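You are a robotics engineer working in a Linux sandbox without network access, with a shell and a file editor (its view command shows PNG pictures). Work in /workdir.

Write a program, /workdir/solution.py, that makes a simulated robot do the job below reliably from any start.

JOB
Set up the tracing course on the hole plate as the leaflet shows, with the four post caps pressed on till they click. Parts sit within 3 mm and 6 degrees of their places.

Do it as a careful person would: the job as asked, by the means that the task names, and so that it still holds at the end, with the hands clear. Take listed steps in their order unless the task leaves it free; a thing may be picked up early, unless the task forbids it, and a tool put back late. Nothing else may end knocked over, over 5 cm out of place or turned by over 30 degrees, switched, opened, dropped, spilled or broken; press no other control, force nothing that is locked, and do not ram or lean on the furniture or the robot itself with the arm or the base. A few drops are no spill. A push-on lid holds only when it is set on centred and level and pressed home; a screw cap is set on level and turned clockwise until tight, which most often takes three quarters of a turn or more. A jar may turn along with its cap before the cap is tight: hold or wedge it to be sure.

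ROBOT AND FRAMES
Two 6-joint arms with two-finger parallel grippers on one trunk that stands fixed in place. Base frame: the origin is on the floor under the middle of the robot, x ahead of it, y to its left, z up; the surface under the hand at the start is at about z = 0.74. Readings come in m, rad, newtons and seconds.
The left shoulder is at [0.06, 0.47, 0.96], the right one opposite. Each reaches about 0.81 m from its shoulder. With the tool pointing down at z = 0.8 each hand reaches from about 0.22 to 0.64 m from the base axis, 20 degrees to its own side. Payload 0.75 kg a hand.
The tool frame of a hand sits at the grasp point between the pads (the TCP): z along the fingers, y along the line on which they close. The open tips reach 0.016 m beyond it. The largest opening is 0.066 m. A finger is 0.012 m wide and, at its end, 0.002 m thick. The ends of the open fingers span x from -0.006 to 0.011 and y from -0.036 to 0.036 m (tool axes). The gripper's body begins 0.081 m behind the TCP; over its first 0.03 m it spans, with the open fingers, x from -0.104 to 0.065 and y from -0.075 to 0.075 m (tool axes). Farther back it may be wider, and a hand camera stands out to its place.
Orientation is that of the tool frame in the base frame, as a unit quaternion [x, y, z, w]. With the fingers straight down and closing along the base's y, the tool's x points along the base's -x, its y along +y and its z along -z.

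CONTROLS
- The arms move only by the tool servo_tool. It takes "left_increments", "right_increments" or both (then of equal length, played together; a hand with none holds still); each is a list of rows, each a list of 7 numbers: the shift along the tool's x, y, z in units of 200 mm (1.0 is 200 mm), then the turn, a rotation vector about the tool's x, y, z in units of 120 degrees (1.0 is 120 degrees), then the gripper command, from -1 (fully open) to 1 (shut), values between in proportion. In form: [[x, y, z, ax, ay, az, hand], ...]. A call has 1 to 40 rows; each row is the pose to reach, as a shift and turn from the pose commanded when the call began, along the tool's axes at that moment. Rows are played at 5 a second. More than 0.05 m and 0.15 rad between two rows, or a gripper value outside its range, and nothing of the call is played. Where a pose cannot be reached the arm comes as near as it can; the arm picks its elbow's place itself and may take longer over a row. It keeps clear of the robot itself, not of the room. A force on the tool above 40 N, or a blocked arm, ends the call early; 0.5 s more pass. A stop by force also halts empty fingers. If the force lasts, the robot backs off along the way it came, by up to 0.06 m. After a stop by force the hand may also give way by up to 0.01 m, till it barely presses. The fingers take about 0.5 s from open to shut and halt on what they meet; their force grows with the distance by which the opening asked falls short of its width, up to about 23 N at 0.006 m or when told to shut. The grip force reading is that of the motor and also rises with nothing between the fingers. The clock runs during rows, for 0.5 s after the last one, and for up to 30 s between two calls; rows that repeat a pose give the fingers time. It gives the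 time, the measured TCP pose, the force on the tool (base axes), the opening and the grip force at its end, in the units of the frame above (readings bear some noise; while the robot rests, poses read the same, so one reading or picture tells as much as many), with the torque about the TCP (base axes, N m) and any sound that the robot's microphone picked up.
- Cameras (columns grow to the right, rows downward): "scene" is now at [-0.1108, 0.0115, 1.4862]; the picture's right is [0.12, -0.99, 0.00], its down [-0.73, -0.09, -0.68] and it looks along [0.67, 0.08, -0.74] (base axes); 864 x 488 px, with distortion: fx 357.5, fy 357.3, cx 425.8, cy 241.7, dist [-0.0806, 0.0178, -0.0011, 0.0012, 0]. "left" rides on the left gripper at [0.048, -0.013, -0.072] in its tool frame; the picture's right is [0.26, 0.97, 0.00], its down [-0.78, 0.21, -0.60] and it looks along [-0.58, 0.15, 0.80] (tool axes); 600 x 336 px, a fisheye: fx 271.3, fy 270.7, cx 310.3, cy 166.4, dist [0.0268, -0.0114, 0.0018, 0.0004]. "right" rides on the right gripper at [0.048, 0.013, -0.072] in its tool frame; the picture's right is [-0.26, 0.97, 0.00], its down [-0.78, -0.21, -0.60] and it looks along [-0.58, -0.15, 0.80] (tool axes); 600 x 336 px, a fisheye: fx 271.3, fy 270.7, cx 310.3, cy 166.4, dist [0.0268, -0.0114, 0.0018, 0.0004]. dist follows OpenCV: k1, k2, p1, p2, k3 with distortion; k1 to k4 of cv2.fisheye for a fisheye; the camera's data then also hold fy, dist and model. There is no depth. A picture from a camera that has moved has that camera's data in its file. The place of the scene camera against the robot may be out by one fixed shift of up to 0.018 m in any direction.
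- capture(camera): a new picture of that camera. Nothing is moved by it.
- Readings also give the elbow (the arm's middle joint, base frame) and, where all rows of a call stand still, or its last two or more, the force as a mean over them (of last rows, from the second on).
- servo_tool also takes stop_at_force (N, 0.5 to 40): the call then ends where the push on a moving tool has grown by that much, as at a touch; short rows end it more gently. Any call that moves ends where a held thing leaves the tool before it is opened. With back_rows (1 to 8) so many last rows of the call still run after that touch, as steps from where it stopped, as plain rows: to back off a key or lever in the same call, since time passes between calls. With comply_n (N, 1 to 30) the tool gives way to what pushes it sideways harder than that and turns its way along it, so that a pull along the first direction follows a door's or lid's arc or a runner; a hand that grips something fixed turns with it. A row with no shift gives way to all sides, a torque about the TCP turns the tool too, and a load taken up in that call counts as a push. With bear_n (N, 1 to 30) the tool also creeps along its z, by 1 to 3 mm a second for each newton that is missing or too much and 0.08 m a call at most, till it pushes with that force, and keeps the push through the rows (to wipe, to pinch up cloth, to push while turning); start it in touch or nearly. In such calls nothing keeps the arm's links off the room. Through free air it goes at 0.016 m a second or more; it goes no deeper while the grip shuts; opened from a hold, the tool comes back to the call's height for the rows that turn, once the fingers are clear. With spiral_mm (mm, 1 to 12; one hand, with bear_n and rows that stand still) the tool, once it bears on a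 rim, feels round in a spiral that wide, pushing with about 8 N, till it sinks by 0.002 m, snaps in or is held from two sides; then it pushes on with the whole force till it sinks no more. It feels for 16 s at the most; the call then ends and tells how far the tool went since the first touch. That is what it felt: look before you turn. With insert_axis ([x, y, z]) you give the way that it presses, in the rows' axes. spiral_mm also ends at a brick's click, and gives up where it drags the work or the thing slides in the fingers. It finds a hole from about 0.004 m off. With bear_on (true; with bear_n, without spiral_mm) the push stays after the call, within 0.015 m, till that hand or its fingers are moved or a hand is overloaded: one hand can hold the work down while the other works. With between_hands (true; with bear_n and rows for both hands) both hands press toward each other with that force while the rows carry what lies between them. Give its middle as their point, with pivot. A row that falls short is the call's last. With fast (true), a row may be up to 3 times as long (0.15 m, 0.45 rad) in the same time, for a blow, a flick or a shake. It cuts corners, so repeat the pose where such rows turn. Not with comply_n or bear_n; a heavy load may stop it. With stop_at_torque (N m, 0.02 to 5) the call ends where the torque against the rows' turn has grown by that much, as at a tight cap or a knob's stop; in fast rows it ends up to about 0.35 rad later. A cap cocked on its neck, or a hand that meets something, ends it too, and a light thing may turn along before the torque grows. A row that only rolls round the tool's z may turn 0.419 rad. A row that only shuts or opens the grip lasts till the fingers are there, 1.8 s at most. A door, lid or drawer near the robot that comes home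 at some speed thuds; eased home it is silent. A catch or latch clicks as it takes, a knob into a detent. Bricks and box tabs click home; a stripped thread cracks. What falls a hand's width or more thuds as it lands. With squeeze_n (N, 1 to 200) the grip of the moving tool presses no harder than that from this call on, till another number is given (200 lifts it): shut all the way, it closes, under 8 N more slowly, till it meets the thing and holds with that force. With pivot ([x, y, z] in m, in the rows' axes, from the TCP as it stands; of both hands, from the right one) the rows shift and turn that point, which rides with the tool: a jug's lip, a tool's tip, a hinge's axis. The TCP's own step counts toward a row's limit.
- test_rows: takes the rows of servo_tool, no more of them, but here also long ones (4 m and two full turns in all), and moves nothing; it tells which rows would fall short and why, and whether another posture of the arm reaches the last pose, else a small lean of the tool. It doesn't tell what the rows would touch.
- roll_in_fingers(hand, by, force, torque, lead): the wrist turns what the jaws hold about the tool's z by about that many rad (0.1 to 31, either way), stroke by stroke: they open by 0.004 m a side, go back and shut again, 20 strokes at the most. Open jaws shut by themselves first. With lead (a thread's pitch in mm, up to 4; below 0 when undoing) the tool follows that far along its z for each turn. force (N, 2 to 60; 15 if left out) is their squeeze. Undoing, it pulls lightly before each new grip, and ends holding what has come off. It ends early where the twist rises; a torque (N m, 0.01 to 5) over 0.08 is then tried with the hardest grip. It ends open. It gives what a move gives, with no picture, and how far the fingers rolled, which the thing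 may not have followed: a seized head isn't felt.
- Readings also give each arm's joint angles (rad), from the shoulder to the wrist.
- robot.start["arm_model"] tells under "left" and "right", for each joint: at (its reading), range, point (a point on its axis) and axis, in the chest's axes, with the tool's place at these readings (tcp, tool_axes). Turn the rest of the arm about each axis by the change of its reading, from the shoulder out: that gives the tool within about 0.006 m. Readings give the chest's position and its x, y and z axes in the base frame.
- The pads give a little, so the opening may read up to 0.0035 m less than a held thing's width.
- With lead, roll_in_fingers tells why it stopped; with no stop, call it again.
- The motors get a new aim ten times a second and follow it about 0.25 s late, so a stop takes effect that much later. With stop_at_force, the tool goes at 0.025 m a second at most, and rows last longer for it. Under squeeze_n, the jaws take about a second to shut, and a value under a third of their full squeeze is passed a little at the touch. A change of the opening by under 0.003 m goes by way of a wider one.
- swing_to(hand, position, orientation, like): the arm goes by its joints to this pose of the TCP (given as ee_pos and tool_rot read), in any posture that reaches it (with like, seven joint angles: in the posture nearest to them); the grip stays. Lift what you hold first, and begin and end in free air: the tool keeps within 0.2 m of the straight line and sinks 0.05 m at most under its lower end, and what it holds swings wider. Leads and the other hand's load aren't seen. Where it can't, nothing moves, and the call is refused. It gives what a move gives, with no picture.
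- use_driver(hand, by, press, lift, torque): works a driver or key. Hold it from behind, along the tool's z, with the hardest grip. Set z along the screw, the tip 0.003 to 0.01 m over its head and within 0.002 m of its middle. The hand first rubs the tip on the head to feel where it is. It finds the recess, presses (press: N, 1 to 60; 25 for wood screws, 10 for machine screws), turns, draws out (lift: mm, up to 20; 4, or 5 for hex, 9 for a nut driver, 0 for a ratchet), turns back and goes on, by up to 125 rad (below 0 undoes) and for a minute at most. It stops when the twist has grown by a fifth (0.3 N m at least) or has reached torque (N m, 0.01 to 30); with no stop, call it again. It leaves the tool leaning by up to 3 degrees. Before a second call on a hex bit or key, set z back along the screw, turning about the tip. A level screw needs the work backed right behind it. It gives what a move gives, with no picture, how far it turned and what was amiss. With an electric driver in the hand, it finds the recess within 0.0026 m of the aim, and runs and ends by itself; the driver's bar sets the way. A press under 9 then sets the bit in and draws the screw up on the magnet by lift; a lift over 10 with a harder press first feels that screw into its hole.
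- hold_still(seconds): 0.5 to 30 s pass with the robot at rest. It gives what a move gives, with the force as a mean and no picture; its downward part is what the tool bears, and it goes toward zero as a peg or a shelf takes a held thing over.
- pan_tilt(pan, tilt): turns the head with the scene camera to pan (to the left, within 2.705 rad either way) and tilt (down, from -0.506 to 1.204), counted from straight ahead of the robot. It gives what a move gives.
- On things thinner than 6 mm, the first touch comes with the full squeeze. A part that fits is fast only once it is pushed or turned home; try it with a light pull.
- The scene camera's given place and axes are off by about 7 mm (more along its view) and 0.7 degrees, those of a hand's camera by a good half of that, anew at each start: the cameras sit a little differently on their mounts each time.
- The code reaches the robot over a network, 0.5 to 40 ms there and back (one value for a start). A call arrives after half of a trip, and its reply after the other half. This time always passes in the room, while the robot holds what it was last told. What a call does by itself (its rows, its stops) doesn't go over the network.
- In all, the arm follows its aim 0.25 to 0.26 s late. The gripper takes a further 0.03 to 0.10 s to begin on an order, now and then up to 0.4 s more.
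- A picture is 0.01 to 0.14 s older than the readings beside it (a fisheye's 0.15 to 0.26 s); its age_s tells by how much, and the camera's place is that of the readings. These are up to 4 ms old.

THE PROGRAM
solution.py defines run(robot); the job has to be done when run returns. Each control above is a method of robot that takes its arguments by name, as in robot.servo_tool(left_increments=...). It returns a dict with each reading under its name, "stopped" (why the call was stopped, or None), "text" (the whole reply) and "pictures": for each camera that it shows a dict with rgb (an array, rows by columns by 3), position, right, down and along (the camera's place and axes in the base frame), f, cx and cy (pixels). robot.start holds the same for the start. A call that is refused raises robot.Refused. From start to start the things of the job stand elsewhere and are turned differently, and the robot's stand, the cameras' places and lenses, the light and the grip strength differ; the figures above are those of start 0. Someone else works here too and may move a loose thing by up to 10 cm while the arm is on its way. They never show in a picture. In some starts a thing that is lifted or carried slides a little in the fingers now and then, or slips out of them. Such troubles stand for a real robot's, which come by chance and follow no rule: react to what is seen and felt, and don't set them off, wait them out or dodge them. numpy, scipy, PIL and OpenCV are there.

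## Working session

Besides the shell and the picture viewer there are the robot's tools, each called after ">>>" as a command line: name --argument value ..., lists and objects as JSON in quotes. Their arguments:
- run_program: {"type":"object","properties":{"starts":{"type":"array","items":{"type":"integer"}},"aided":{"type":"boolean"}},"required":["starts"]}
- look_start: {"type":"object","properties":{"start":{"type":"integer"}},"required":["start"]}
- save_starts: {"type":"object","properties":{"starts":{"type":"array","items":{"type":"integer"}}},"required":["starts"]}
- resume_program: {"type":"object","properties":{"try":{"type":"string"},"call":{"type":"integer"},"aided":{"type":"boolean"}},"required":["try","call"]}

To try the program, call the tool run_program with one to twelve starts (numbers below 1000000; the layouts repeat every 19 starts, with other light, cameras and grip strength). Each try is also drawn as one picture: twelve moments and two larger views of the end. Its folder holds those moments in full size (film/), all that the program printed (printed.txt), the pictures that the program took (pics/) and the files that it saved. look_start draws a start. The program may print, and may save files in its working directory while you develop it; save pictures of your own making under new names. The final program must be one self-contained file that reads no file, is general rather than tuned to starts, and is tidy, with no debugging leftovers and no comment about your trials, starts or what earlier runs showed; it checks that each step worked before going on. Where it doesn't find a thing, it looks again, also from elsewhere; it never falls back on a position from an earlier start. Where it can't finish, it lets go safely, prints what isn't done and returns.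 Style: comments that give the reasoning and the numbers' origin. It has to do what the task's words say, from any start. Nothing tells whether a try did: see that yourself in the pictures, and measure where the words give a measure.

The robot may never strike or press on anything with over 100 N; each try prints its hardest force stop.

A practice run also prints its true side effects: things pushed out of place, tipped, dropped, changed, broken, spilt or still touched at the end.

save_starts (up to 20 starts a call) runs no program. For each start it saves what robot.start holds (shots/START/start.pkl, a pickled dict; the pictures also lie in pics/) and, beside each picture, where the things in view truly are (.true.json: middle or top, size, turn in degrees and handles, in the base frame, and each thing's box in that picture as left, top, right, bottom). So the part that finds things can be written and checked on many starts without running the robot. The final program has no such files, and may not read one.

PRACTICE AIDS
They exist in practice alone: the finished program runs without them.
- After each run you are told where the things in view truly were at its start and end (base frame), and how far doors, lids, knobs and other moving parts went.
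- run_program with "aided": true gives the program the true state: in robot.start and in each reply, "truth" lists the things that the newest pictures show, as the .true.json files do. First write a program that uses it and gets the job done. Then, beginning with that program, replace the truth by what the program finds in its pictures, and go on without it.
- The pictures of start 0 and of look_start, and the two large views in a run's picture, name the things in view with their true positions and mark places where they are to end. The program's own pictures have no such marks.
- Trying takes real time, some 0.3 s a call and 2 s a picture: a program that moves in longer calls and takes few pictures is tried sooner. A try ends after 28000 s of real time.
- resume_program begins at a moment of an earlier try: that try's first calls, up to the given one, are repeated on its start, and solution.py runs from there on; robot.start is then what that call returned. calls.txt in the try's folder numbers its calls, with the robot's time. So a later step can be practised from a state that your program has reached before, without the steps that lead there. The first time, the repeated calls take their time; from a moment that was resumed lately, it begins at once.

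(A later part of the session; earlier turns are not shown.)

>>> run_program --starts '[39,40,41,43,44,45,46,48,50,52,54,56]'

```text
start 39: the program ran to its end; ended at 1099 s after 945 calls; force stops 0; side effects: none; picture: runs/022_start39/film.png
truly, at the start (base frame, m): hole plate middle [0.437, -0.061, 0.753], turned -7.0 degrees; start cone middle [0.327, -0.219, 0.769], turned 90.0 degrees; gauge ball middle [0.315, -0.325, 0.75], turned 93.0 degrees; teach point middle [0.655, -0.474, 0.775], turned 63.0 degrees; finish cone middle [0.533, -0.25, 0.769], turned -160.0 degrees; course post middle [0.571, -0.307, 0.784], turned -88.0 degrees; course post middle [0.573, -0.357, 0.784], turned -88.0 degrees; course post middle [0.575, -0.407, 0.784], turned -88.0 degrees; course post middle [0.577, -0.457, 0.784], turned -88.0 degrees; wave contour middle [0.581, 0.175, 0.801], turned -90.0 degrees; zigzag contour middle [0.471, 0.176, 0.803], turned -90.0 degrees; arch contour middle [0.526, 0.175, 0.806], turned -90.0 degrees; spacer ring middle [0.403, 0.211, 0.766], turned -90.0 degrees; spacer ring middle [0.403, 0.141, 0.766], turned -90.0 degrees; post cap middle [0.412, -0.313, 0.771], turned -88.0 degrees; post cap middle [0.414, -0.363, 0.771], turned -88.0 degrees
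truly, at the end (base frame, m): hole plate middle [0.437, -0.061, 0.753], turned -7.0 degrees; start cone middle [0.335, -0.069, 0.777], turned 104.0 degrees; gauge ball middle [0.459, -0.044, 0.781], turned -58.0 degrees; teach point middle [0.415, -0.079, 0.783], turned 96.0 degrees; finish cone middle [0.539, -0.053, 0.777], turned -149.0 degrees; course post middle [0.503, -0.008, 0.784], turned -24.0 degrees; course post middle [0.384, 0.005, 0.784], turned -16.0 degrees; course post middle [0.489, -0.128, 0.784], turned -18.0 degrees; course post middle [0.37, -0.114, 0.784], turned -39.0 degrees; wave contour middle [0.43, -0.121, 0.823], turned -7.0 degrees; zigzag contour middle [0.444, -0.001, 0.825], turned -7.0 degrees; arch contour middle [0.377, -0.053, 0.836], turned -97.0 degrees; spacer ring middle [0.49, -0.127, 0.804], turned -70.0 degrees; spacer ring middle [0.504, -0.008, 0.804], turned 100.0 degrees; post cap middle [0.503, -0.008, 0.818], turned -135.0 degrees; post cap middle [0.384, 0.005, 0.818], turned 25.0 degrees
The course is set up.

start 40: the program ran to its end; ended at 1227 s after 1049 calls; force stops 0; side effects: none; picture: runs/022_start40/film.png
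truly, at the start (base frame, m): hole plate middle [0.481, 0.005, 0.753], turned -98.0 degrees; start cone middle [0.63, -0.185, 0.769], turned -139.0 degrees; gauge ball middle [0.641, -0.12, 0.773], turned 104.0 degrees; teach point middle [0.417, -0.404, 0.775], turned -93.0 degrees; finish cone middle [0.331, -0.178, 0.769], turned -169.0 degrees; course post middle [0.565, -0.205, 0.784], turned -90.0 degrees; course post middle [0.565, -0.255, 0.784], turned -90.0 degrees; course post middle [0.565, -0.305, 0.784], turned -90.0 degrees; course post middle [0.565, -0.355, 0.784], turned -90.0 degrees; wave contour middle [0.53, 0.269, 0.801], turned -88.0 degrees; zigzag contour middle [0.421, 0.266, 0.803], turned -88.0 degrees; arch contour middle [0.475, 0.268, 0.806], turned -88.0 degrees; spacer ring middle [0.352, 0.299, 0.766], turned -88.0 degrees; spacer ring middle [0.354, 0.229, 0.766], turned -88.0 degrees; post cap middle [0.405, -0.205, 0.771], turned -90.0 degrees; post cap middle [0.405, -0.255, 0.771], turned -90.0 degrees
truly, at the end (base frame, m): hole plate middle [0.481, 0.005, 0.753], turned -98.0 degrees; start cone middle [0.474, 0.106, 0.777], turned -165.0 degrees; gauge ball middle [0.498, -0.018, 0.781], turned 127.0 degrees; teach point middle [0.464, 0.027, 0.783], turned -10.0 degrees; finish cone middle [0.488, -0.097, 0.777], turned -176.0 degrees; course post middle [0.548, 0.056, 0.784], turned -88.0 degrees; course post middle [0.533, -0.063, 0.784], turned -109.0 degrees; course post middle [0.413, -0.047, 0.784], turned -20.0 degrees; course post middle [0.429, 0.072, 0.784], turned -45.0 degrees; wave contour middle [0.421, 0.012, 0.823], turned -97.0 degrees; zigzag contour middle [0.541, -0.003, 0.825], turned -97.0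 degrees; arch contour middle [0.489, 0.064, 0.836], turned -7.0 degrees; spacer ring middle [0.413, -0.047, 0.804], turned 28.0 degrees; spacer ring middle [0.533, -0.063, 0.804], turned -114.0 degrees; post cap middle [0.548, 0.056, 0.818], turned -108.0 degrees; post cap middle [0.533, -0.063, 0.818], turned -77.0 degrees
The course is set up.

start 41: the program ran to its end; ended at 743 s after 570 calls; force stops 0; side effects: none; picture: runs/022_start41/film.png
truly, at the start (base frame, m): hole plate middle [0.399, -0.055, 0.753], turned 165.0 degrees; start cone middle [0.618, -0.493, 0.769], turned 64.0 degrees; gauge ball middle [0.538, -0.531, 0.773], turned -167.0 degrees; teach point middle [0.377, -0.517, 0.775], turned 59.0 degrees; finish cone middle [0.611, -0.216, 0.769], turned 112.0 degrees; course post middle [0.515, -0.255, 0.784], turned -90.0 degrees; course post middle [0.515, -0.305, 0.784], turned -90.0 degrees; course post middle [0.515, -0.355, 0.784], turned -90.0 degrees; course post middle [0.515, -0.405, 0.784], turned -90.0 degrees; wave contour middle [0.573, 0.225, 0.801], turned -81.0 degrees; zigzag contour middle [0.464, 0.209, 0.803], turned -81.0 degrees; arch contour middle [0.518, 0.217, 0.806], turned -81.0 degrees; spacer ring middle [0.391, 0.233, 0.766], turned -81.0 degrees; spacer ring middle [0.402, 0.164, 0.766], turned -81.0 degrees; post cap middle [0.355, -0.255, 0.771], turned -90.0 degrees; post cap middle [0.355, -0.305, 0.771], turned -90.0 degrees
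truly, at the end (base frame, m): hole plate middle [0.399, -0.055, 0.753], turned 165.0 degrees; start cone middle [0.501, -0.061, 0.777], turned 118.0 degrees; gauge ball middle [0.374, -0.069, 0.781], turned -88.0 degrees; teach point middle [0.349, -0.566, 0.75], turned 153.0 degrees; finish cone middle [0.297, -0.048, 0.777], turned 146.0 degrees; course post middle [0.515, -0.255, 0.784], turned -90.0 degrees; course post middle [0.515, -0.305, 0.784], turned -90.0 degrees; course post middle [0.515, -0.355, 0.784], turned -90.0 degrees; course post middle [0.515, -0.405, 0.784], turned -90.0 degrees; wave contour middle [0.573, 0.225, 0.801], turned -81.0 degrees; zigzag contour middle [0.464, 0.209, 0.803], turned -81.0 degrees; arch contour middle [0.518, 0.217, 0.806], turned -81.0 degrees; spacer ring middle [0.391, 0.233, 0.766], turned -81.0 degrees; spacer ring middle [0.402, 0.164, 0.766], turned -81.0 degrees; post cap middle [0.355, -0.255, 0.771], turned -90.0 degrees; post cap middle [0.355, -0.305, 0.771], turned -90.0 degrees
Looking again: the right arm was stopped: stopped in row 5 (right hand): the held thing left the tool; the commanded pose is now the measured one
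Looking again: the right arm was stopped: stopped in row 31 (right hand): the arm was blocked (hand on something outside); the commanded pose is now the measured one
Looking again: the right arm was stopped: stopped in row 29 (right hand): the arm was blocked (hand on something outside); the commanded pose is now the measured one
Looking again: the right arm was stopped: stopped in row 27 (right hand): the arm was blocked (hand on something outside); the commanded pose is now the measured one
Looking again: the right arm was stopped: stopped in row 32 (right hand): the arm was blocked (forearm on something outside); the commanded pose is now the measured one
Looking again: the right arm was stopped: stopped in row 31 (right hand): the arm was blocked (hand on something outside); the commanded pose is now the measured one
Looking again: the right arm was stopped: stopped in row 27 (right hand): the arm was blocked (forearm on something outside); the commanded pose is now the measured one
Not done: teach point at C2, post at B1, post at E1, post at B4, post at E4, zigzag contour at B4-E4, wave contour at B1-E1, arch contour at B1-B4, ring at E1, ring at E4, cap at B1, cap at E1, cap at B4, cap at E4

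start 43: the program ran to its end; ended at 1331 s after 1150 calls; force stops 0; side effects: none; picture: runs/022_start43/film.png
truly, at the start (base frame, m): hole plate middle [0.488, 0.01, 0.753], turned -178.0 degrees; start cone middle [0.539, -0.514, 0.769], turned 66.0 degrees; gauge ball middle [0.496, -0.16, 0.773], turned 27.0 degrees; teach point middle [0.676, -0.321, 0.775], turned 33.0 degrees; finish cone middle [0.401, -0.427, 0.769], turned -25.0 degrees; course post middle [0.565, -0.205, 0.784], turned -90.0 degrees; course post middle [0.565, -0.255, 0.784], turned -90.0 degrees; course post middle [0.565, -0.305, 0.784], turned -90.0 degrees; course post middle [0.565, -0.355, 0.784], turned -90.0 degrees; wave contour middle [0.536, 0.322, 0.795], turned 87.0 degrees; zigzag contour middle [0.422, 0.35, 0.795], turned -8.0 degrees; arch contour middle [0.432, 0.169, 0.798], turned 3.0 degrees; spacer ring middle [0.387, 0.297, 0.766], turned -86.0 degrees; spacer ring middle [0.391, 0.227, 0.766], turned -86.0 degrees; post cap middle [0.405, -0.205, 0.771], turned -90.0 degrees; post cap middle [0.405, -0.255, 0.771], turned -90.0 degrees
truly, at the end (base frame, m): hole plate middle [0.488, 0.01, 0.753], turned -178.0 degrees; start cone middle [0.587, 0.034, 0.777], turned -144.0 degrees; gauge ball middle [0.469, -0.01, 0.781], turned -1.0 degrees; teach point middle [0.507, 0.031, 0.783], turned 78.0 degrees; finish cone middle [0.389, -0.013, 0.777], turned -4.0 degrees; course post middle [0.55, -0.048, 0.784], turned -121.0 degrees; course post middle [0.546, 0.072, 0.784], turned -76.0 degrees; course post middle [0.43, -0.052, 0.784], turned -99.0 degrees; course post middle [0.426, 0.068, 0.784], turned -54.0 degrees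; wave contour middle [0.545, 0.327, 0.795], turned 94.0 degrees; zigzag contour middle [0.49, -0.05, 0.825], turned 2.0 degrees; arch contour middle [0.432, 0.169, 0.798], turned 3.0 degrees; spacer ring middle [0.387, 0.297, 0.766], turned -86.0 degrees; spacer ring middle [0.392, 0.228, 0.766], turned -86.0 degrees; post cap middle [0.405, -0.205, 0.771], turned -90.0 degrees; post cap middle [0.405, -0.255, 0.771], turned -90.0 degrees
Looking again: the zigzag contour does not sit in the fingers as it should
Looking again: the wave contour does not sit in the fingers as it should
Looking again: no wave contour is to be seen
Looking again: no wave contour is to be seen
Looking again: there is no way to bring the wave contour at B1-E1
Looking again: there is no way to bring the wave contour at B1-E1
Looking again: no wave contour is to be seen
Looking again: no wave contour is to be seen
Not done: wave contour at B1-E1, arch contour at B1-B4, ring at E1, ring at E4, cap at B1, cap at E1, cap at B4, cap at E4

start 44: the program ran to its end; ended at 1046 s after 912 calls; force stops 0; side effects: none; picture: runs/022_start44/film.png
truly, at the start (base frame, m): hole plate middle [0.393, -0.107, 0.753], turned 97.0 degrees; start cone middle [0.511, -0.524, 0.769], turned 75.0 degrees; gauge ball middle [0.532, -0.241, 0.773], turned -161.0 degrees; teach point middle [0.293, -0.422, 0.775], turned 57.0 degrees; finish cone middle [0.427, -0.542, 0.769], turned -163.0 degrees; course post middle [0.515, -0.305, 0.784], turned -90.0 degrees; course post middle [0.515, -0.355, 0.784], turned -90.0 degrees; course post middle [0.515, -0.405, 0.784], turned -90.0 degrees; course post middle [0.515, -0.455, 0.784], turned -90.0 degrees; wave contour middle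 [0.575, 0.182, 0.801], turned -85.0 degrees; zigzag contour middle [0.465, 0.172, 0.803], turned -85.0 degrees; arch contour middle [0.52, 0.177, 0.806], turned -85.0 degrees; spacer ring middle [0.394, 0.2, 0.766], turned -85.0 degrees; spacer ring middle [0.401, 0.13, 0.766], turned -85.0 degrees; post cap middle [0.369, -0.317, 0.771], turned 125.0 degrees; post cap middle [0.355, -0.355, 0.771], turned -90.0 degrees
truly, at the end (base frame, m): hole plate middle [0.393, -0.107, 0.753], turned 97.0 degrees; start cone middle [0.424, -0.204, 0.777], turned 122.0 degrees; gauge ball middle [0.371, -0.09, 0.781], turned -115.0 degrees; teach point middle [0.415, -0.125, 0.783], turned 146.0 degrees; finish cone middle [0.362, -0.01, 0.777], turned -96.0 degrees; course post middle [0.446, -0.041, 0.784], turned -102.0 degrees; course post middle [0.459, -0.16, 0.784], turned -113.0 degrees; course post middle [0.327, -0.055, 0.784], turned -14.0 degrees; course post middle [0.34, -0.174, 0.784], turned -44.0 degrees; wave contour middle [0.452, -0.1, 0.823], turned -84.0 degrees; zigzag contour middle [0.333, -0.115, 0.825], turned -84.0 degrees; arch contour middle [0.4, -0.167, 0.836], turned -173.0 degrees; spacer ring middle [0.327, -0.055, 0.804], turned -80.0 degrees; spacer ring middle [0.446, -0.041, 0.804], turned -116.0 degrees; post cap middle [0.459, -0.16, 0.818], turned 93.0 degrees; post cap middle [0.446, -0.041, 0.818], turned 36.0 degrees
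Looking again: the cap is not between the fingers
The course is set up.

start 45: the program did not end by itself; ended at 149 s after 104 calls; force stops 0; side effects: none; picture: runs/022_start45/film.png
truly, at the start (base frame, m): hole plate middle [0.572, -0.052, 0.753], turned 105.0 degrees; start cone middle [0.594, -0.519, 0.769], turned -166.0 degrees; gauge ball middle [0.48, -0.555, 0.773], turned 42.0 degrees; teach point middle [0.376, -0.201, 0.775], turned -53.0 degrees; finish cone middle [0.622, -0.509, 0.75], turned 2.0 degrees; course post middle [0.615, -0.255, 0.784], turned -90.0 degrees; course post middle [0.615, -0.305, 0.784], turned -90.0 degrees; course post middle [0.615, -0.355, 0.784], turned -90.0 degrees; course post middle [0.615, -0.405, 0.784], turned -90.0 degrees; wave contour middle [0.625, 0.22, 0.801], turned -90.0 degrees; zigzag contour middle [0.515, 0.22, 0.803], turned -90.0 degrees; arch contour middle [0.57, 0.22, 0.806], turned -90.0 degrees; spacer ring middle [0.447, 0.255, 0.766], turned -90.0 degrees; spacer ring middle [0.447, 0.185, 0.766], turned -90.0 degrees; post cap middle [0.455, -0.255, 0.771], turned -90.0 degrees; post cap middle [0.455, -0.305, 0.771], turned -90.0 degrees
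truly, at the end (base frame, m): hole plate middle [0.572, -0.052, 0.753], turned 105.0 degrees; start cone middle [0.594, -0.519, 0.769], turned -166.0 degrees; gauge ball middle [0.48, -0.555, 0.773], turned 42.0 degrees; teach point middle [0.376, -0.201, 0.775], turned -53.0 degrees; finish cone middle [0.622, -0.509, 0.75], turned 2.0 degrees; course post middle [0.615, -0.255, 0.784], turned -90.0 degrees; course post middle [0.615, -0.305, 0.784], turned -90.0 degrees; course post middle [0.615, -0.355, 0.784], turned -90.0 degrees; course post middle [0.615, -0.405, 0.784], turned -90.0 degrees; wave contour middle [0.625, 0.22, 0.801], turned -90.0 degrees; zigzag contour middle [0.515, 0.22, 0.803], turned -90.0 degrees; arch contour middle [0.57, 0.22, 0.806], turned -90.0 degrees; spacer ring middle [0.447, 0.255, 0.766], turned -90.0 degrees; spacer ring middle [0.447, 0.185, 0.766], turned -90.0 degrees; post cap middle [0.455, -0.255, 0.771], turned -90.0 degrees; post cap middle [0.455, -0.305, 0.771], turned -90.0 degrees

start 46: the program ran to its end; ended at 1367 s after 1160 calls; force stops 0; side effects: none; picture: runs/022_start46/film.png
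truly, at the start (base frame, m): hole plate middle [0.505, -0.009, 0.753], turned 88.0 degrees; start cone middle [0.646, -0.127, 0.769], turned -141.0 degrees; gauge ball middle [0.636, -0.014, 0.773], turned -178.0 degrees; teach point middle [0.323, -0.144, 0.775], turned 20.0 degrees; finish cone middle [0.649, -0.174, 0.769], turned -89.0 degrees; course post middle [0.574, -0.219, 0.784], turned -94.0 degrees; course post middle [0.57, -0.269, 0.784], turned -94.0 degrees; course post middle [0.567, -0.318, 0.784], turned -94.0 degrees; course post middle [0.563, -0.368, 0.784], turned -94.0 degrees; wave contour middle [0.612, 0.256, 0.801], turned -90.0 degrees; zigzag contour middle [0.502, 0.257, 0.803], turned -90.0 degrees; arch contour middle [0.557, 0.256, 0.806], turned -90.0 degrees; spacer ring middle [0.434, 0.292, 0.766], turned -90.0 degrees; spacer ring middle [0.433, 0.222, 0.766], turned -90.0 degrees; post cap middle [0.414, -0.207, 0.771], turned -94.0 degrees; post cap middle [0.411, -0.257, 0.771], turned -94.0 degrees
truly, at the end (base frame, m): hole plate middle [0.505, -0.009, 0.753], turned 88.0 degrees; start cone middle [0.522, -0.11, 0.777], turned -114.0 degrees; gauge ball middle [0.486, 0.012, 0.781], turned 140.0 degrees; teach point middle [0.524, -0.03, 0.783], turned 17.0 degrees; finish cone middle [0.489, 0.092, 0.777], turned -35.0 degrees; course post middle [0.567, 0.049, 0.784], turned -82.0 degrees; course post middle [0.563, -0.071, 0.784], turned -116.0 degrees; course post middle [0.447, 0.053, 0.784], turned -36.0 degrees; course post middle [0.443, -0.067, 0.784], turned -58.0 degrees; wave contour middle [0.565, -0.012, 0.823], turned -92.0 degrees; zigzag contour middle [0.445, -0.007, 0.825], turned -92.0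 degrees; arch contour middle [0.503, -0.069, 0.836], turned 178.0 degrees; spacer ring middle [0.447, 0.053, 0.804], turned -136.0 degrees; spacer ring middle [0.567, 0.048, 0.804], turned -101.0 degrees; post cap middle [0.567, 0.049, 0.818], turned -56.0 degrees; post cap middle [0.563, -0.071, 0.818], turned 154.0 degrees
Looking again: the zigzag contour has slipped from the grip
The course is set up.

start 48: the program ran to its end; ended at 975 s after 733 calls; force stops 0; side effects: none; picture: runs/022_start48/film.png
truly, at the start (base frame, m): hole plate middle [0.455, 0.008, 0.753], turned -173.0 degrees; start cone middle [0.63, -0.004, 0.769], turned 83.0 degrees; gauge ball middle [0.666, -0.423, 0.773], turned -54.0 degrees; teach point middle [0.67, -0.295, 0.775], turned -157.0 degrees; finish cone middle [0.649, -0.378, 0.769], turned -41.0 degrees; course post middle [0.563, -0.193, 0.784], turned -89.0 degrees; course post middle [0.564, -0.243, 0.784], turned -89.0 degrees; course post middle [0.565, -0.293, 0.784], turned -89.0 degrees; course post middle [0.567, -0.343, 0.784], turned -89.0 degrees; wave contour middle [0.598, 0.244, 0.801], turned -111.0 degrees; zigzag contour middle [0.495, 0.284, 0.803], turned -111.0 degrees; arch contour middle [0.547, 0.264, 0.806], turned -111.0 degrees; spacer ring middle [0.445, 0.341, 0.766], turned -111.0 degrees; spacer ring middle [0.419, 0.276, 0.766], turned -111.0 degrees; post cap middle [0.403, -0.197, 0.771], turned -89.0 degrees; post cap middle [0.404, -0.247, 0.771], turned -89.0 degrees
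truly, at the end (base frame, m): hole plate middle [0.455, 0.008, 0.753], turned -173.0 degrees; start cone middle [0.552, 0.041, 0.777], turned 96.0 degrees; gauge ball middle [0.438, -0.014, 0.781], turned -7.0 degrees; teach point middle [0.472, 0.031, 0.783], turned -120.0 degrees; finish cone middle [0.358, -0.025, 0.777], turned 42.0 degrees; course post middle [0.522, -0.044, 0.784], turned -109.0 degrees; course post middle [0.507, 0.075, 0.784], turned -38.0 degrees; course post middle [0.403, -0.059, 0.784], turned -22.0 degrees; course post middle [0.388, 0.06, 0.784], turned -42.0 degrees; wave contour middle [0.598, 0.244, 0.801], turned -111.0 degrees; zigzag contour middle [0.484, 0.126, 0.798], turned -133.0 degrees; arch contour middle [0.547, 0.264, 0.806], turned -111.0 degrees; spacer ring middle [0.445, 0.341, 0.766], turned -111.0 degrees; spacer ring middle [0.419, 0.276, 0.766], turned -111.0 degrees; post cap middle [0.402, -0.197, 0.771], turned -89.0 degrees; post cap middle [0.403, -0.247, 0.771], turned -89.0 degrees
Looking again: the left arm was stopped: stopped in row 10 (left hand): the held thing left the tool; the commanded pose is now the measured one
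Looking again: no zigzag contour is to be seen
Looking again: no zigzag contour is to be seen
Looking again: no zigzag contour is to be seen
Looking again: no zigzag contour is to be seen
Looking again: no zigzag contour is to be seen
Looking again: no zigzag contour is to be seen
Not done: zigzag contour at B4-E4, wave contour at B1-E1, arch contour at B1-B4, ring at E1, ring at E4, cap at B1, cap at E1, cap at B4, cap at E4

start 50: the program ran to its end; ended at 1054 s after 923 calls; force stops 0; side effects: none; picture: runs/022_start50/film.png
truly, at the start (base frame, m): hole plate middle [0.438, 0.007, 0.753], turned 31.0 degrees; start cone middle [0.659, -0.273, 0.769], turned -97.0 degrees; gauge ball middle [0.343, -0.207, 0.773], turned -138.0 degrees; teach point middle [0.541, -0.161, 0.775], turned -115.0 degrees; finish cone middle [0.358, -0.463, 0.769], turned 105.0 degrees; course post middle [0.565, -0.205, 0.784], turned -90.0 degrees; course post middle [0.565, -0.255, 0.784], turned -90.0 degrees; course post middle [0.565, -0.305, 0.784], turned -90.0 degrees; course post middle [0.565, -0.355, 0.784], turned -90.0 degrees; wave contour middle [0.555, 0.279, 0.801], turned -89.0 degrees; zigzag contour middle [0.445, 0.277, 0.803], turned -89.0 degrees; arch contour middle [0.5, 0.278, 0.806], turned -89.0 degrees; spacer ring middle [0.376, 0.311, 0.766], turned -89.0 degrees; spacer ring middle [0.378, 0.241, 0.766], turned -89.0 degrees; post cap middle [0.405, -0.205, 0.771], turned -90.0 degrees; post cap middle [0.405, -0.255, 0.771], turned -90.0 degrees
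truly, at the end (base frame, m): hole plate middle [0.438, 0.007, 0.753], turned 31.0 degrees; start cone middle [0.362, -0.061, 0.777], turned -72.0 degrees; gauge ball middle [0.445, 0.035, 0.781], turned -108.0 degrees; teach point middle [0.431, -0.02, 0.783], turned -144.0 degrees; finish cone middle [0.514, 0.075, 0.777], turned -95.0 degrees; course post middle [0.52, -0.014, 0.784], turned -28.0 degrees; course post middle [0.459, 0.089, 0.784], turned -41.0 degrees; course post middle [0.356, 0.028, 0.784], turned -90.0 degrees; course post middle [0.417, -0.075, 0.784], turned -47.0 degrees; wave contour middle [0.468, -0.044, 0.823], turned 30.0 degrees; zigzag contour middle [0.407, 0.059, 0.825], turned 31.0 degrees; arch contour middle [0.387, -0.023, 0.836], turned -59.0 degrees; spacer ring middle [0.459, 0.089, 0.804], turned -53.0 degrees; spacer ring middle [0.52, -0.014, 0.804], turned 37.0 degrees; post cap middle [0.52, -0.014, 0.818], turned -90.0 degrees; post cap middle [0.459, 0.089, 0.818], turned -21.0 degrees
The course is set up.

start 52: the program ran to its end; ended at 1050 s after 887 calls; force stops 0; side effects: none; picture: runs/022_start52/film.png
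truly, at the start (base frame, m): hole plate middle [0.442, -0.054, 0.753], turned 72.0 degrees; start cone middle [0.625, -0.149, 0.769], turned -78.0 degrees; gauge ball middle [0.632, -0.072, 0.773], turned -87.0 degrees; teach point middle [0.654, -0.211, 0.775], turned -139.0 degrees; finish cone middle [0.339, -0.326, 0.769], turned 109.0 degrees; course post middle [0.575, -0.261, 0.784], turned -91.0 degrees; course post middle [0.574, -0.311, 0.784], turned -91.0 degrees; course post middle [0.574, -0.361, 0.784], turned -91.0 degrees; course post middle [0.573, -0.411, 0.784], turned -91.0 degrees; wave contour middle [0.588, 0.217, 0.801], turned -89.0 degrees; zigzag contour middle [0.478, 0.215, 0.803], turned -89.0 degrees; arch contour middle [0.533, 0.216, 0.806], turned -89.0 degrees; spacer ring middle [0.409, 0.249, 0.766], turned -89.0 degrees; spacer ring middle [0.41, 0.179, 0.766], turned -89.0 degrees; post cap middle [0.415, -0.259, 0.771], turned -91.0 degrees; post cap middle [0.414, -0.309, 0.771], turned -91.0 degrees
truly, at the end (base frame, m): hole plate middle [0.442, -0.054, 0.753], turned 72.0 degrees; start cone middle [0.431, -0.155, 0.777], turned -66.0 degrees; gauge ball middle [0.429, -0.028, 0.781], turned -65.0 degrees; teach point middle [0.455, -0.079, 0.783], turned -97.0 degrees; finish cone middle [0.454, 0.048, 0.777], turned 102.0 degrees; course post middle [0.518, -0.015, 0.784], turned -28.0 degrees; course post middle [0.404, 0.022, 0.784], turned -37.0 degrees; course post middle [0.481, -0.129, 0.784], turned -97.0 degrees; course post middle [0.367, -0.092, 0.784], turned -49.0 degrees; wave contour middle [0.5, -0.072, 0.823], turned -108.0 degrees; zigzag contour middle [0.385, -0.035, 0.825], turned -108.0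 degrees; arch contour middle [0.424, -0.11, 0.836], turned 162.0 degrees; spacer ring middle [0.404, 0.022, 0.804], turned -148.0 degrees; spacer ring middle [0.518, -0.015, 0.804], turned -101.0 degrees; post cap middle [0.518, -0.015, 0.818], turned -59.0 degrees; post cap middle [0.404, 0.022, 0.818], turned -49.0 degrees
The course is set up.

start 54: the program did not end by itself; ended at 147 s after 104 calls; force stops 0; side effects: none; picture: runs/022_start54/film.png
truly, at the start (base frame, m): hole plate middle [0.506, -0.07, 0.753], turned -152.0 degrees; start cone middle [0.644, -0.377, 0.769], turned -15.0 degrees; gauge ball middle [0.311, -0.298, 0.75], turned 91.0 degrees; teach point middle [0.306, -0.226, 0.775], turned 98.0 degrees; finish cone middle [0.497, -0.519, 0.769], turned -94.0 degrees; course post middle [0.565, -0.255, 0.784], turned -90.0 degrees; course post middle [0.565, -0.305, 0.784], turned -90.0 degrees; course post middle [0.565, -0.355, 0.784], turned -90.0 degrees; course post middle [0.565, -0.405, 0.784], turned -90.0 degrees; wave contour middle [0.561, 0.205, 0.801], turned -103.0 degrees; zigzag contour middle [0.454, 0.229, 0.803], turned -103.0 degrees; arch contour middle [0.507, 0.217, 0.806], turned -103.0 degrees; spacer ring middle [0.395, 0.278, 0.766], turned -103.0 degrees; spacer ring middle [0.38, 0.21, 0.766], turned -103.0 degrees; post cap middle [0.405, -0.255, 0.771], turned -90.0 degrees; post cap middle [0.405, -0.305, 0.771], turned -90.0 degrees
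truly, at the end (base frame, m): hole plate middle [0.506, -0.07, 0.753], turned -152.0 degrees; start cone middle [0.644, -0.377, 0.769], turned -15.0 degrees; gauge ball middle [0.311, -0.298, 0.75], turned 91.0 degrees; teach point middle [0.306, -0.226, 0.775], turned 98.0 degrees; finish cone middle [0.497, -0.519, 0.769], turned -94.0 degrees; course post middle [0.565, -0.255, 0.784], turned -90.0 degrees; course post middle [0.565, -0.305, 0.784], turned -90.0 degrees; course post middle [0.565, -0.355, 0.784], turned -90.0 degrees; course post middle [0.565, -0.405, 0.784], turned -90.0 degrees; wave contour middle [0.561, 0.205, 0.801], turned -103.0 degrees; zigzag contour middle [0.454, 0.229, 0.803], turned -103.0 degrees; arch contour middle [0.507, 0.217, 0.806], turned -103.0 degrees; spacer ring middle [0.395, 0.278, 0.766], turned -103.0 degrees; spacer ring middle [0.38, 0.21, 0.766], turned -103.0 degrees; post cap middle [0.405, -0.255, 0.771], turned -90.0 degrees; post cap middle [0.405, -0.305, 0.771], turned -90.0 degrees

start 56: the program ran to its end; ended at 1319 s after 1097 calls; force stops 0; side effects: none; picture: runs/022_start56/film.png
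truly, at the start (base frame, m): hole plate middle [0.499, -0.045, 0.753], turned 145.0 degrees; start cone middle [0.317, -0.173, 0.75], turned -153.0 degrees; gauge ball middle [0.317, -0.09, 0.773], turned -4.0 degrees; teach point middle [0.629, -0.232, 0.775], turned 123.0 degrees; finish cone middle [0.629, -0.319, 0.769], turned -138.0 degrees; course post middle [0.565, -0.255, 0.784], turned -90.0 degrees; course post middle [0.565, -0.305, 0.784], turned -90.0 degrees; course post middle [0.565, -0.355, 0.784], turned -90.0 degrees; course post middle [0.565, -0.405, 0.784], turned -90.0 degrees; wave contour middle [0.575, 0.22, 0.801], turned -90.0 degrees; zigzag contour middle [0.465, 0.22, 0.803], turned -90.0 degrees; arch contour middle [0.52, 0.22, 0.806], turned -90.0 degrees; spacer ring middle [0.397, 0.255, 0.766], turned -90.0 degrees; spacer ring middle [0.386, 0.194, 0.766], turned 138.0 degrees; post cap middle [0.347, -0.204, 0.749], turned -177.0 degrees; post cap middle [0.405, -0.305, 0.771], turned -90.0 degrees
truly, at the end (base frame, m): hole plate middle [0.499, -0.045, 0.753], turned 145.0 degrees; start cone middle [0.593, -0.085, 0.777], turned -107.0 degrees; gauge ball middle [0.471, -0.05, 0.781], turned -18.0 degrees; teach point middle [0.527, -0.04, 0.783], turned -169.0 degrees; finish cone middle [0.406, -0.004, 0.777], turned -92.0 degrees; course post middle [0.583, -0.03, 0.784], turned -55.0 degrees; course post middle [0.484, 0.038, 0.784], turned -35.0 degrees; course post middle [0.514, -0.129, 0.784], turned -105.0 degrees; course post middle [0.416, -0.06, 0.784], turned -45.0 degrees; wave contour middle [0.533, 0.004, 0.823], turned -34.0 degrees; zigzag contour middle [0.466, -0.094, 0.825], turned -35.0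 degrees; arch contour middle [0.549, -0.08, 0.836], turned -125.0 degrees; spacer ring middle [0.416, -0.06, 0.804], turned -164.0 degrees; spacer ring middle [0.484, 0.038, 0.804], turned 143.0 degrees; post cap middle [0.583, -0.03, 0.818], turned -111.0 degrees; post cap middle [0.484, 0.038, 0.818], turned -166.0 degrees
Looking again: the teach point has slipped from the grip
Looking again: the cap is not between the fingers
The course is set up.
```

```bash
cd /workdir/runs; for s in 45 54; do echo "== $s"; ls 022_start$s | head; tail -5 022_start$s/log.txt | cut -c1-300; cat 022_start$s/printed.txt | tail -5; tail -3 022_start$s/calls.txt; done; for s in 39 40 41 43 44 46 48 50 52 56; do tail -1 022_start$s/log.txt; done
```

```text
== 45
calls.txt
film
film.png
log.txt
pics
printed.txt
solution.py
right [-0.3 -0.1  0.2 -0.4 -2.3  1.1] [ 1.4 -1.4  0.4] [-0.5 -0.1  0.   0.  -0.  -0.1]
    #28 plate (array([-0.1,  0.6]), 0.11, 16)
    #20 plate (array([-0.3, -0.5]), -0.06, 16)
    #29 plate (array([-0.4, -0.4]), -0.05, 23)
    #21 plate (array([-0.1, -0.3]), -0.06, 16)
102 148.1 s servo_tool
103 149.1 s hold_still
104 149.1 s capture
== 54
calls.txt
film
film.png
log.txt
pics
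printed.txt
solution.py
right [-0.6  1.1 -1.8 -0.1  2.9 -4.9] [-22.9  29.1  14.2] [-0.8  0.5 -0.2 -0.   0.5 -0.5]
    #28 plate (array([ 0.4, -0.6]), 0.13, 17)
    #29 plate (array([-0.4, -0.6]), 0.01, 16)
    #21 plate None
    #20 plate None
102 145.9 s servo_tool
103 146.9 s hold_still
104 146.9 s capture
end t=1099 real 2140 cpu 121
end t=1227 real 2398 cpu 143
end t=743 real 1322 cpu 96
end t=1331 real 2300 cpu 153
end t=1046 real 2011 cpu 106
end t=1366 real 2423 cpu 139
end t=975 real 1719 cpu 200
end t=1054 real 2046 cpu 107
end t=1050 real 2101 cpu 136
end t=1319 real 2303 cpu 140
```

```bash
cd /workdir/runs; grep -v "settle rot" 022_start41/log.txt | tail -32 | cut -c1-330
```

```text
      >> 700.0 ['hardest press of base, trunk or arm so far: 45 N']
      >> 701.4 ['hardest press of base, trunk or arm so far: 45 N']
      >> 702.4 ['hardest press of base, trunk or arm so far: 45 N']
      >> 703.5 ['hardest press of base, trunk or arm so far: 45 N']
      >> 704.6 ['hardest press of base, trunk or arm so far: 45 N']
      >> 706.4 ['hardest press of base, trunk or arm so far: 45 N']
      >> 707.4 ['hardest press of base, trunk or arm so far: 45 N']
      >> 709.5 ['hardest press of base, trunk or arm so far: 45 N']
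      >> 710.5 ['hardest press of base, trunk or arm so far: 45 N']
      >> 712.7 ['hardest press of base, trunk or arm so far: 45 N']
      >> 713.7 ['hardest press of base, trunk or arm so far: 45 N']
      >> 715.7 ['hardest press of base, trunk or arm so far: 45 N']
      >> 716.7 ['hardest press of base, trunk or arm so far: 45 N']
      >> 718.3 ['hardest press of base, trunk or arm so far: 45 N']
      >> 719.3 ['hardest press of base, trunk or arm so far: 45 N']
      >> 720.5 ['hardest press of base, trunk or arm so far: 45 N']
      >> 721.5 ['hardest press of base, trunk or arm so far: 45 N']
    #136 plate (array([-0.2, -1. ]), -0.09, 15)
    #135 plate (array([-0.3, -0.2]), -0.09, 14)
    #137 plate (array([-0.1, -1.1]), -0.06, 12)
    #134 plate (array([-0.3,  0.2]), 0.01, 9)
survey #146 plate [393.1 -51.8 762. ] 164.8 front 0.235 back 0.616 boards [([429.9, -326.8], 0), ([476.9, 215.2], 9)]
    arch c [512, 220, 769]; wave c [566, 228, 769]; zigzag [458, 212, 769]; cap [349, -402, 762]; cap [350, -302, 761]; cap [350, -252, 761]; cap [350, -352, 761]; ring [395, 168, 762]; ring [384, 236, 762]; post [510, -252, 748]; post [510, -303, 749]; post [509, -402, 748]; post [510, -352, 749]; teach  [360, -534, 749]L
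t=722 teach point at C2 right tilt -40 turn 0 pad [ 0.   0.  25.5] cost 3.8 from [ 360 -534  750] to [418 -38 748] q [ -47   35  127   59   58 -160] [36 61 53 41 77 68] open [34. 34.]
      >> 736.0 ['the right forearm leant on something, up to 19 N', 'hardest press of base, trunk or arm so far: 45 N', 'stopped in row 27 (right hand): the arm was blocked (forearm on something outside); the commanded pose is now the measured one']
!! MISHAP the right arm was stopped: stopped in row 27 (right hand): the arm was blocked (forearm on something outside); the commanded pose is now the measured one
      >> 736.9 ['hardest press of base, trunk or arm so far: 45 N']
      >> 737.9 ['hardest press of base, trunk or arm so far: 45 N']
      >> 738.6 ['hardest press of base, trunk or arm so far: 45 N']
      >> 742.1 ['hardest press of base, trunk or arm so far: 45 N']
      >> 743.0 ['hardest press of base, trunk or arm so far: 45 N']
end t=743 real 1322 cpu 96
```

```bash
cat /sys/fs/cgroup/memory.events /sys/fs/cgroup/memory.max /sys/fs/cgroup/memory.peak 2>&1; dmesg 2>/dev/null | tail -5; free -m; cd /workdir/runs; head -4 022_start54/log.txt | cut -c1-250; for s in 39 40 41 43 44 45 46 48 50 52 56; do grep -E "^(left|right) " 022_start$s/log.txt | tr '\n' ' ' | cut -c1-260; echo; done
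```

```text
cat: /sys/fs/cgroup/memory.events: No such file or directory
cat: /sys/fs/cgroup/memory.max: No such file or directory
cat: /sys/fs/cgroup/memory.peak: No such file or directory
               total        used        free      shared  buff/cache   available
Mem:            3987         341        3459          13         417        3645
Swap:              0           0           0
left [-3.7 -0.3  0.1  3.3 -1.7  2.9] [-3.  -0.1 -0.7] [-0.1 -0.3 -0.   0.   0.  -0.1]
right [-0.6  1.1 -1.8 -0.1  2.9 -4.9] [-22.9  29.1  14.2] [-0.8  0.5 -0.2 -0.   0.5 -0.5]
    #28 plate (array([ 0.4, -0.6]), 0.13, 17)
    #29 plate (array([-0.4, -0.6]), 0.01, 16)
left [ 1.6  0.4  0.1 -4.4 -0.7 -1.4] [ 0.7 -2.7 -2. ] [-0.6 -0.2  0.  -0.  -0.  -0. ] right [ 0.   0.  -0.2  0.3  0.3 -0.7] [ 3.  -2.6 -1.5] [ 0.1 -0.2  0.  -0.  -0.  -0. ] 

left [ 0.3  0.5 -0.3 -2.4  0.4  2. ] [ 5.4 -1.9 -4.1] [-0.5  0.3 -0.  -0.  -0.  -0.1] right [ 1.9  0.6 -0.6 -3.4 -2.5  3.3] [-4.1 -2.8 -0.9] [ 0.2  0.1  0.1 -0.  -0.  -0.1] 

left [ 0.1 -0.   0.2 -1.2  1.9 -1.6] [ 4.8 -1.5 -4. ] [ 0.2  0.4  0.   0.  -0.  -0. ] right [-1.2 -0.2 -0.   3.7  1.9 -1.6] [ 3.3 -1.  -2.3] [-0.1 -0.4 -0.  -0.  -0.  -0.1] 

left [-1.1  0.   0.3  2.2  2.5 -0.3] [1.  0.3 0. ] [ 0.  -0.1 -0.   0.  -0.  -0. ] right [ 0.9  0.3  0.  -2.   1.5  0. ] [-9.4 -2.   9.4] [ 0.2 -0.2  0.  -0.   0.  -0.1] 

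left [-1.1 -0.3  0.3  2.2 -0.7 -2.8] [-5.5  2.2  3.8] [-0.   0.2  0.   0.   0.  -0.1] right [-0.2  0.2 -0.1  0.8 -1.4 -2.1] [ 3.1 -1.5  1. ] [-0.1 -0.1 -0.   0.   0.  -0. ] 

left [-1.3 -0.3 -0.2  4.1 -2.2 -1.2] [0.  1.5 0.6] [-0.2  0.3  0.   0.  -0.   0. ] right [-0.3 -0.1  0.2 -0.4 -2.3  1.1] [ 1.4 -1.4  0.4] [-0.5 -0.1  0.   0.  -0.  -0.1] 

left [ 1.5  0.2  0.  -3.5  0.7 -4.3] [ 0.2 -2.7  0.4] [-0.3 -0.1  0.1 -0.   0.  -0.1] right [-0.2  0.2 -0.3 -0.   2.7 -0.8] [ 1.   5.3 -2. ] [ 0.  -0.3 -0.1 -0.   0.  -0.2] 

left [-0.3  0.   0.4  0.9 -0.   2.7] [-0.4 -0.5  1.2] [-0.4 -0.3 -0.   0.   0.  -0.1] right [-0.4  0.1  0.   0.2  1.3  2.4] [ 4.2  0.8 -9.2] [-0.1 -0.3  0.   0.  -0.  -0.1] 

left [-1.9  0.  -0.1  5.8  0.1  0.6] [ 3.3  0.4 -1.9] [-0.3 -0.2 -0.  -0.   0.  -0.2] right [ 0.2 -0.   0.1 -2.1  0.2  1.5] [0.5 0.4 1.8] [-0.   0.   0.  -0.  -0.  -0.1] 

left [ 0.9  0.4 -0.3 -3.   1.3 -2.4] [ 1.7 -0.3 -1.1] [-0.3  0.2  0.  -0.   0.  -0.1] right [ 0.9  0.1 -0.3 -1.3  0.  -3.4] [-6.3  0.1  6.3] [-0.   0.2 -0.1 -0.  -0.   0. ] 

left [-0.5  0.1 -0.   1.   1.9 -0.6] [-1.  -1.3  3.6] [-0.2  0.1  0.   0.  -0.   0. ] right [-0.5 -0.   0.3  1.3  1.5 -4.9] [-5.3 -2.8 -0.8] [-0.1  0.  -0.1  0.   0.  -0. ] 
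```

View /workdir/runs/022_start41/film.png

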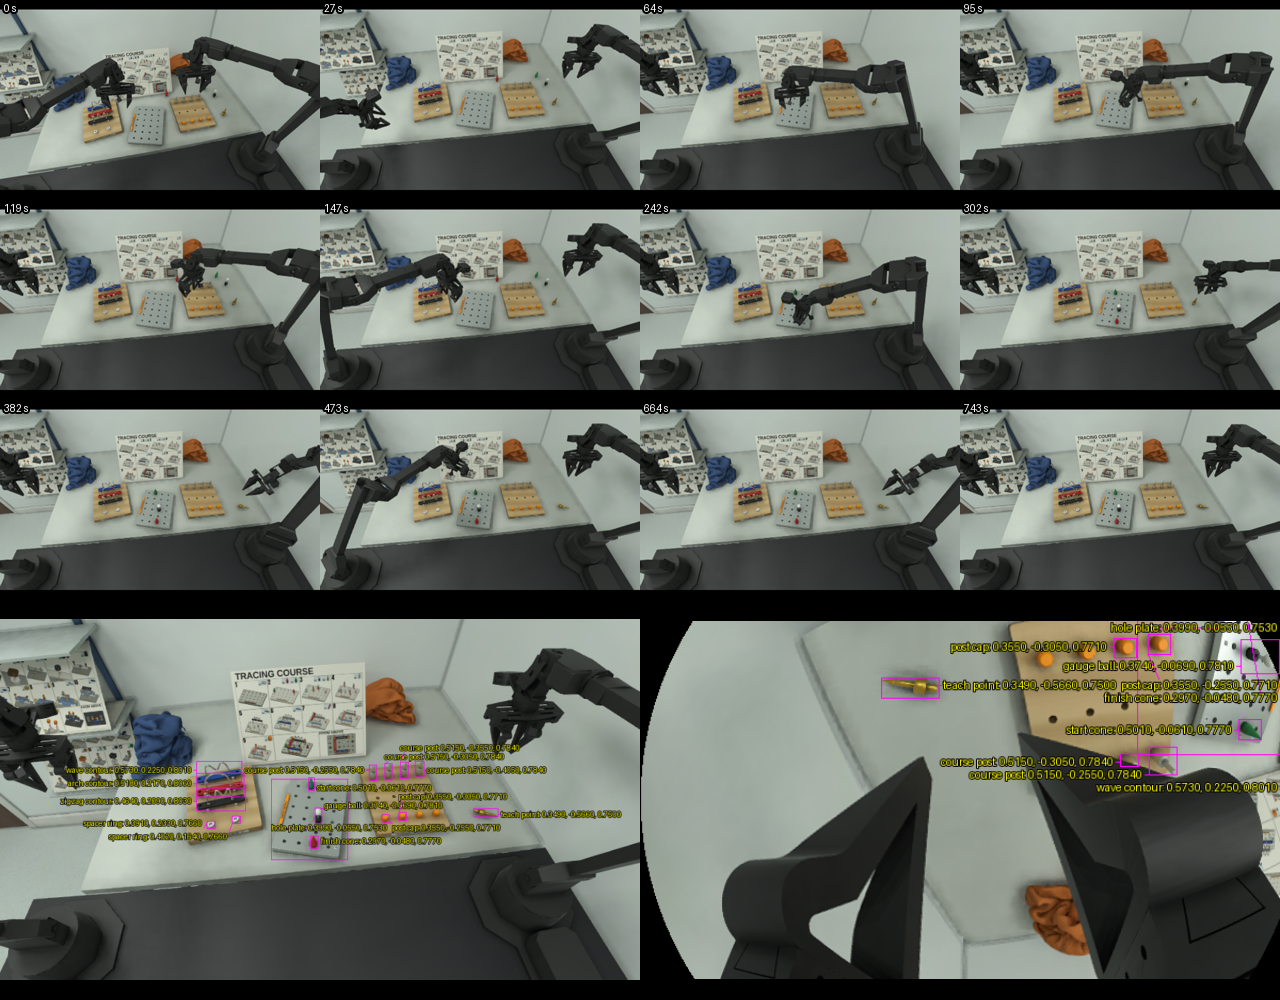

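```bash
cd /workdir/runs; grep -E "^t=|leant|MISHAP" 022_start41/log.txt | cut -c1-260 | tail -28; sed -n 1,125p /workdir/dev/src/10_geom.py
```

```text
t=126 start cone at A2 right tilt 20 turn 0 pad [ 0.  0. 23.] cost 0.0 from [ 614 -492  740] to [494 -58 748] q [-1 43 84 -5 33 13] [43 49 69  1 42 -2] open [34. 34.]
t=222 finish cone at F3 right tilt 20 turn 0 pad [ 0.  0. 23.] cost 0.0 from [ 606 -213  740] to [292 -45 748] q [25 51 67  3 42 -7] [ 61  32 104   3  24  -7] open [34. 34.]
t=257 gauge ball at D3 right tilt 20 turn 0 pad [ 0.  0. 23.] cost 0.0 from [ 532 -530  740] to [369 -66 748] q [ -7  32 107  -3  22   6] [52 35 98  2 27 -4] open [34. 34.]
t=298 teach point at C2 right tilt 10 turn 0 pad [ 0.  0. 23.] cost 0.1 from [ 372 -516  740] to [418 -38 748] q [ -8  16 136  -1  19   3] [50 48 70  1 52 -5] open [34. 34.]
!! MISHAP the right arm was stopped: stopped in row 5 (right hand): the held thing left the tool; the commanded pose is now the measured one
t=372 teach point at C2 right tilt 50 turn 0 pad [ 0.  0. 23.] cost 1.3 from [ 360 -533  750] to [418 -37 748] q [-42  30 130  57  48  26] [  34   53   74   60   60 -116] open [34. 34.]
!! MISHAP the right arm was stopped: stopped in row 31 (right hand): the arm was blocked (hand on something outside); the commanded pose is now the measured one
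t=440 teach point at C2 right tilt 50 turn 0 pad [ 0.  0. 23.] cost 2.0 from [ 360 -533  750] to [418 -38 748] q [-42  30 130  56  48  27] [  34   53   75   60   60 -116] open [34. 34.]
!! MISHAP the right arm was stopped: stopped in row 29 (right hand): the arm was blocked (hand on something outside); the commanded pose is now the measured one
t=509 teach point at C2 right tilt 50 turn 0 pad [ 0.  0. 23.] cost 2.7 from [ 361 -533  750] to [418 -38 748] q [-42  30 130  57  48  26] [  34   53   74   60   61 -116] open [34. 34.]
!! MISHAP the right arm was stopped: stopped in row 27 (right hand): the arm was blocked (hand on something outside); the commanded pose is now the measured one
t=577 teach point at C2 right tilt -40 turn 0 pad [ 0.   0.  25.5] cost 3.1 from [ 360 -533  750] to [417 -38 748] q [ -46   35  128   60   57 -160] [36 61 54 41 77 68] open [34. 34.]
      >> 590.6 ['the right forearm leant on something, up to 45 N', 'hardest press of base, trunk or arm so far: 45 N', 'stopped in row 32 (right hand): the arm was blocked (forearm on something outside); the commanded pose is now the measured one']
!! MISHAP the right arm was stopped: stopped in row 32 (right hand): the arm was blocked (forearm on something outside); the commanded pose is now the measured one
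      >> 591.5 ['the right forearm leant on something, up to 38 N', 'hardest press of base, trunk or arm so far: 45 N']
      >> 592.5 ['the right forearm leant on something, up to 6 N', 'hardest press of base, trunk or arm so far: 45 N']
      >> 593.2 ['the right forearm leant on something, up to 4 N', 'hardest press of base, trunk or arm so far: 45 N']
t=650 teach point at C2 right tilt 50 turn 0 pad [ 0.  0. 23.] cost 3.4 from [ 361 -533  750] to [418 -37 748] q [-42  30 130  57  48  26] [  34   53   74   60   61 -116] open [34. 34.]
!! MISHAP the right arm was stopped: stopped in row 31 (right hand): the arm was blocked (hand on something outside); the commanded pose is now the measured one
t=722 teach point at C2 right tilt -40 turn 0 pad [ 0.   0.  25.5] cost 3.8 from [ 360 -534  750] to [418 -38 748] q [ -47   35  127   59   58 -160] [36 61 53 41 77 68] open [34. 34.]
      >> 736.0 ['the right forearm leant on something, up to 19 N', 'hardest press of base, trunk or arm so far: 45 N', 'stopped in row 27 (right hand): the arm was blocked (forearm on something outside); the commanded pose is now the measured one']
!! MISHAP the right arm was stopped: stopped in row 27 (right hand): the arm was blocked (forearm on something outside); the commanded pose is now the measured one
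# ---------------------------------------------------------------- geometry

def unit(v):
    v = np.asarray(v, float)
    return v / (np.linalg.norm(v, axis=-1, keepdims=True) + 1e-12)


def rot_y(a):
    c, s = np.cos(a), np.sin(a)
    return np.array([[c, 0, s], [0, 1, 0], [-s, 0, c]])


def rot_z(a):
    c, s = np.cos(a), np.sin(a)
    return np.array([[c, -s, 0], [s, c, 0], [0, 0, 1]])


def rot_vec(v):
    return cv2.Rodrigues(np.asarray(v, float))[0]


def vec_of(rot):
    return Rotation.from_matrix(rot).as_rotvec()


def wrap(a):
    return (a + np.pi) % (2 * np.pi) - np.pi


def heading(v):
    return np.arctan2(v[1], v[0])


class Pose:
    """A frame: its origin p and its axes, the columns of R."""

    def __init__(self, p=(0, 0, 0), R=None):
        self.p = np.array(p, float)
        self.R = np.eye(3) if R is None else np.array(R, float)

    def __mul__(self, other):
        return Pose(self.p + self.R @ other.p, self.R @ other.R)

    def inv(self):
        return Pose(-self.R.T @ self.p, self.R.T)

    def to_world(self, points):
        return np.asarray(points, float) @ self.R.T + self.p

    def to_local(self, points):
        return (np.asarray(points, float) - self.p) @ self.R

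    def shifted(self, by):
        return Pose(self.p + by, self.R)

    def nudged(self, x):
        """Shifted by x[:3] and turned about its own origin by x[3:], both in the parent's axes."""
        return Pose(self.p + x[:3], rot_vec(x[3:]) @ self.R)

    def towards(self, other, share):
        turn = rot_vec(share * vec_of(self.R.T @ other.R))
        return Pose(self.p + share * (other.p - self.p), self.R @ turn)


def tool_axes(yaw, tilt):
    """Fingers down, their ends leaning by tilt towards the heading yaw; the camera trails."""
    return rot_z(yaw) @ rot_y(-tilt) @ np.diag([-1.0, 1.0, -1.0])


# ---------------------------------------------------------------- kinematics
# Link lengths: robot.start["arm_model"] with all joints turned back to zero. The arms are
# mirror images, so the waist and both rolls count the other way on the left.

SIDES = {'left': -1.0, 'right': 1.0}
UPPER_ARM = np.array([0.0595, 0.0, 0.3])
FOREARM = 0.3
HAND = 0.1998
JOINT_LOW = np.array([-3.054, -1.815, 0.035, -3.054, -1.832, -3.054])
JOINT_HIGH = np.array([3.054, 1.2217, 3.106, 3.054, 2.199, 3.054])


def shoulder(side):
    return np.array([0.06, -0.47 * SIDES[side], 0.96])


def joint_frames(side, q):
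    """Elbow, wrist, the six joint axes and the tool's pose."""
    s = SIDES[side]
    waist = rot_z(s * q[0])
    upper = waist @ rot_y(q[1])
    fore = upper @ rot_y(q[2])
    rolled = fore @ rot_z(s * q[3])
    tool = rolled @ rot_y(q[4]) @ rot_z(s * q[5])
    elbow = shoulder(side) + upper @ UPPER_ARM
    wrist = elbow + FOREARM * fore[:, 2]
    axes = np.array([s * UP, waist[:, 1], waist[:, 1], s * fore[:, 2], rolled[:, 1], s * tool[:, 2]])
    return elbow, wrist, axes, Pose(wrist + HAND * tool[:, 2], tool)


def forward(side, q):
    return joint_frames(side, q)[3]


def jacobian(side, q, point=None):
    """Shift of a point on the tool (the TCP by default) and turn of the tool, per joint."""
    elbow, wrist, axes, tool = joint_frames(side, q)
    pivots = np.array([shoulder(side), shoulder(side), elbow, wrist, wrist, wrist])
    return np.vstack([np.cross(axes, (tool.p if point is None else point) - pivots).T, axes.T])


def inverse(side, pose):
    """Joint angles with the elbow up and the wrist bent forward; None beyond the arm's length."""
    s = SIDES[side]
    wrist = pose.p - HAND * pose.R[:, 2] - shoulder(side)
    upper, crank = np.linalg.norm(UPPER_ARM), np.arctan2(UPPER_ARM[0], UPPER_ARM[2])
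    cos_bend = (wrist @ wrist - upper ** 2 - FOREARM ** 2) / (2 * upper * FOREARM)
    if abs(cos_bend) > 1:
        return None
    bend = np.arccos(cos_bend)
    waist = heading(wrist)
    lift = (np.arctan2(np.hypot(wrist[0], wrist[1]), wrist[2]) - crank
            - np.arctan2(FOREARM * np.sin(bend), upper + FOREARM * np.cos(bend)))
    w = (rot_z(waist) @ rot_y(lift + bend + crank)).T @ pose.R
    return np.array([s * waist, lift, bend + crank, s * np.arctan2(w[1, 2], w[0, 2]),
                     np.arccos(np.clip(w[2, 2], -1, 1)), s * np.arctan2(w[2, 1], -w[2, 0])])
```

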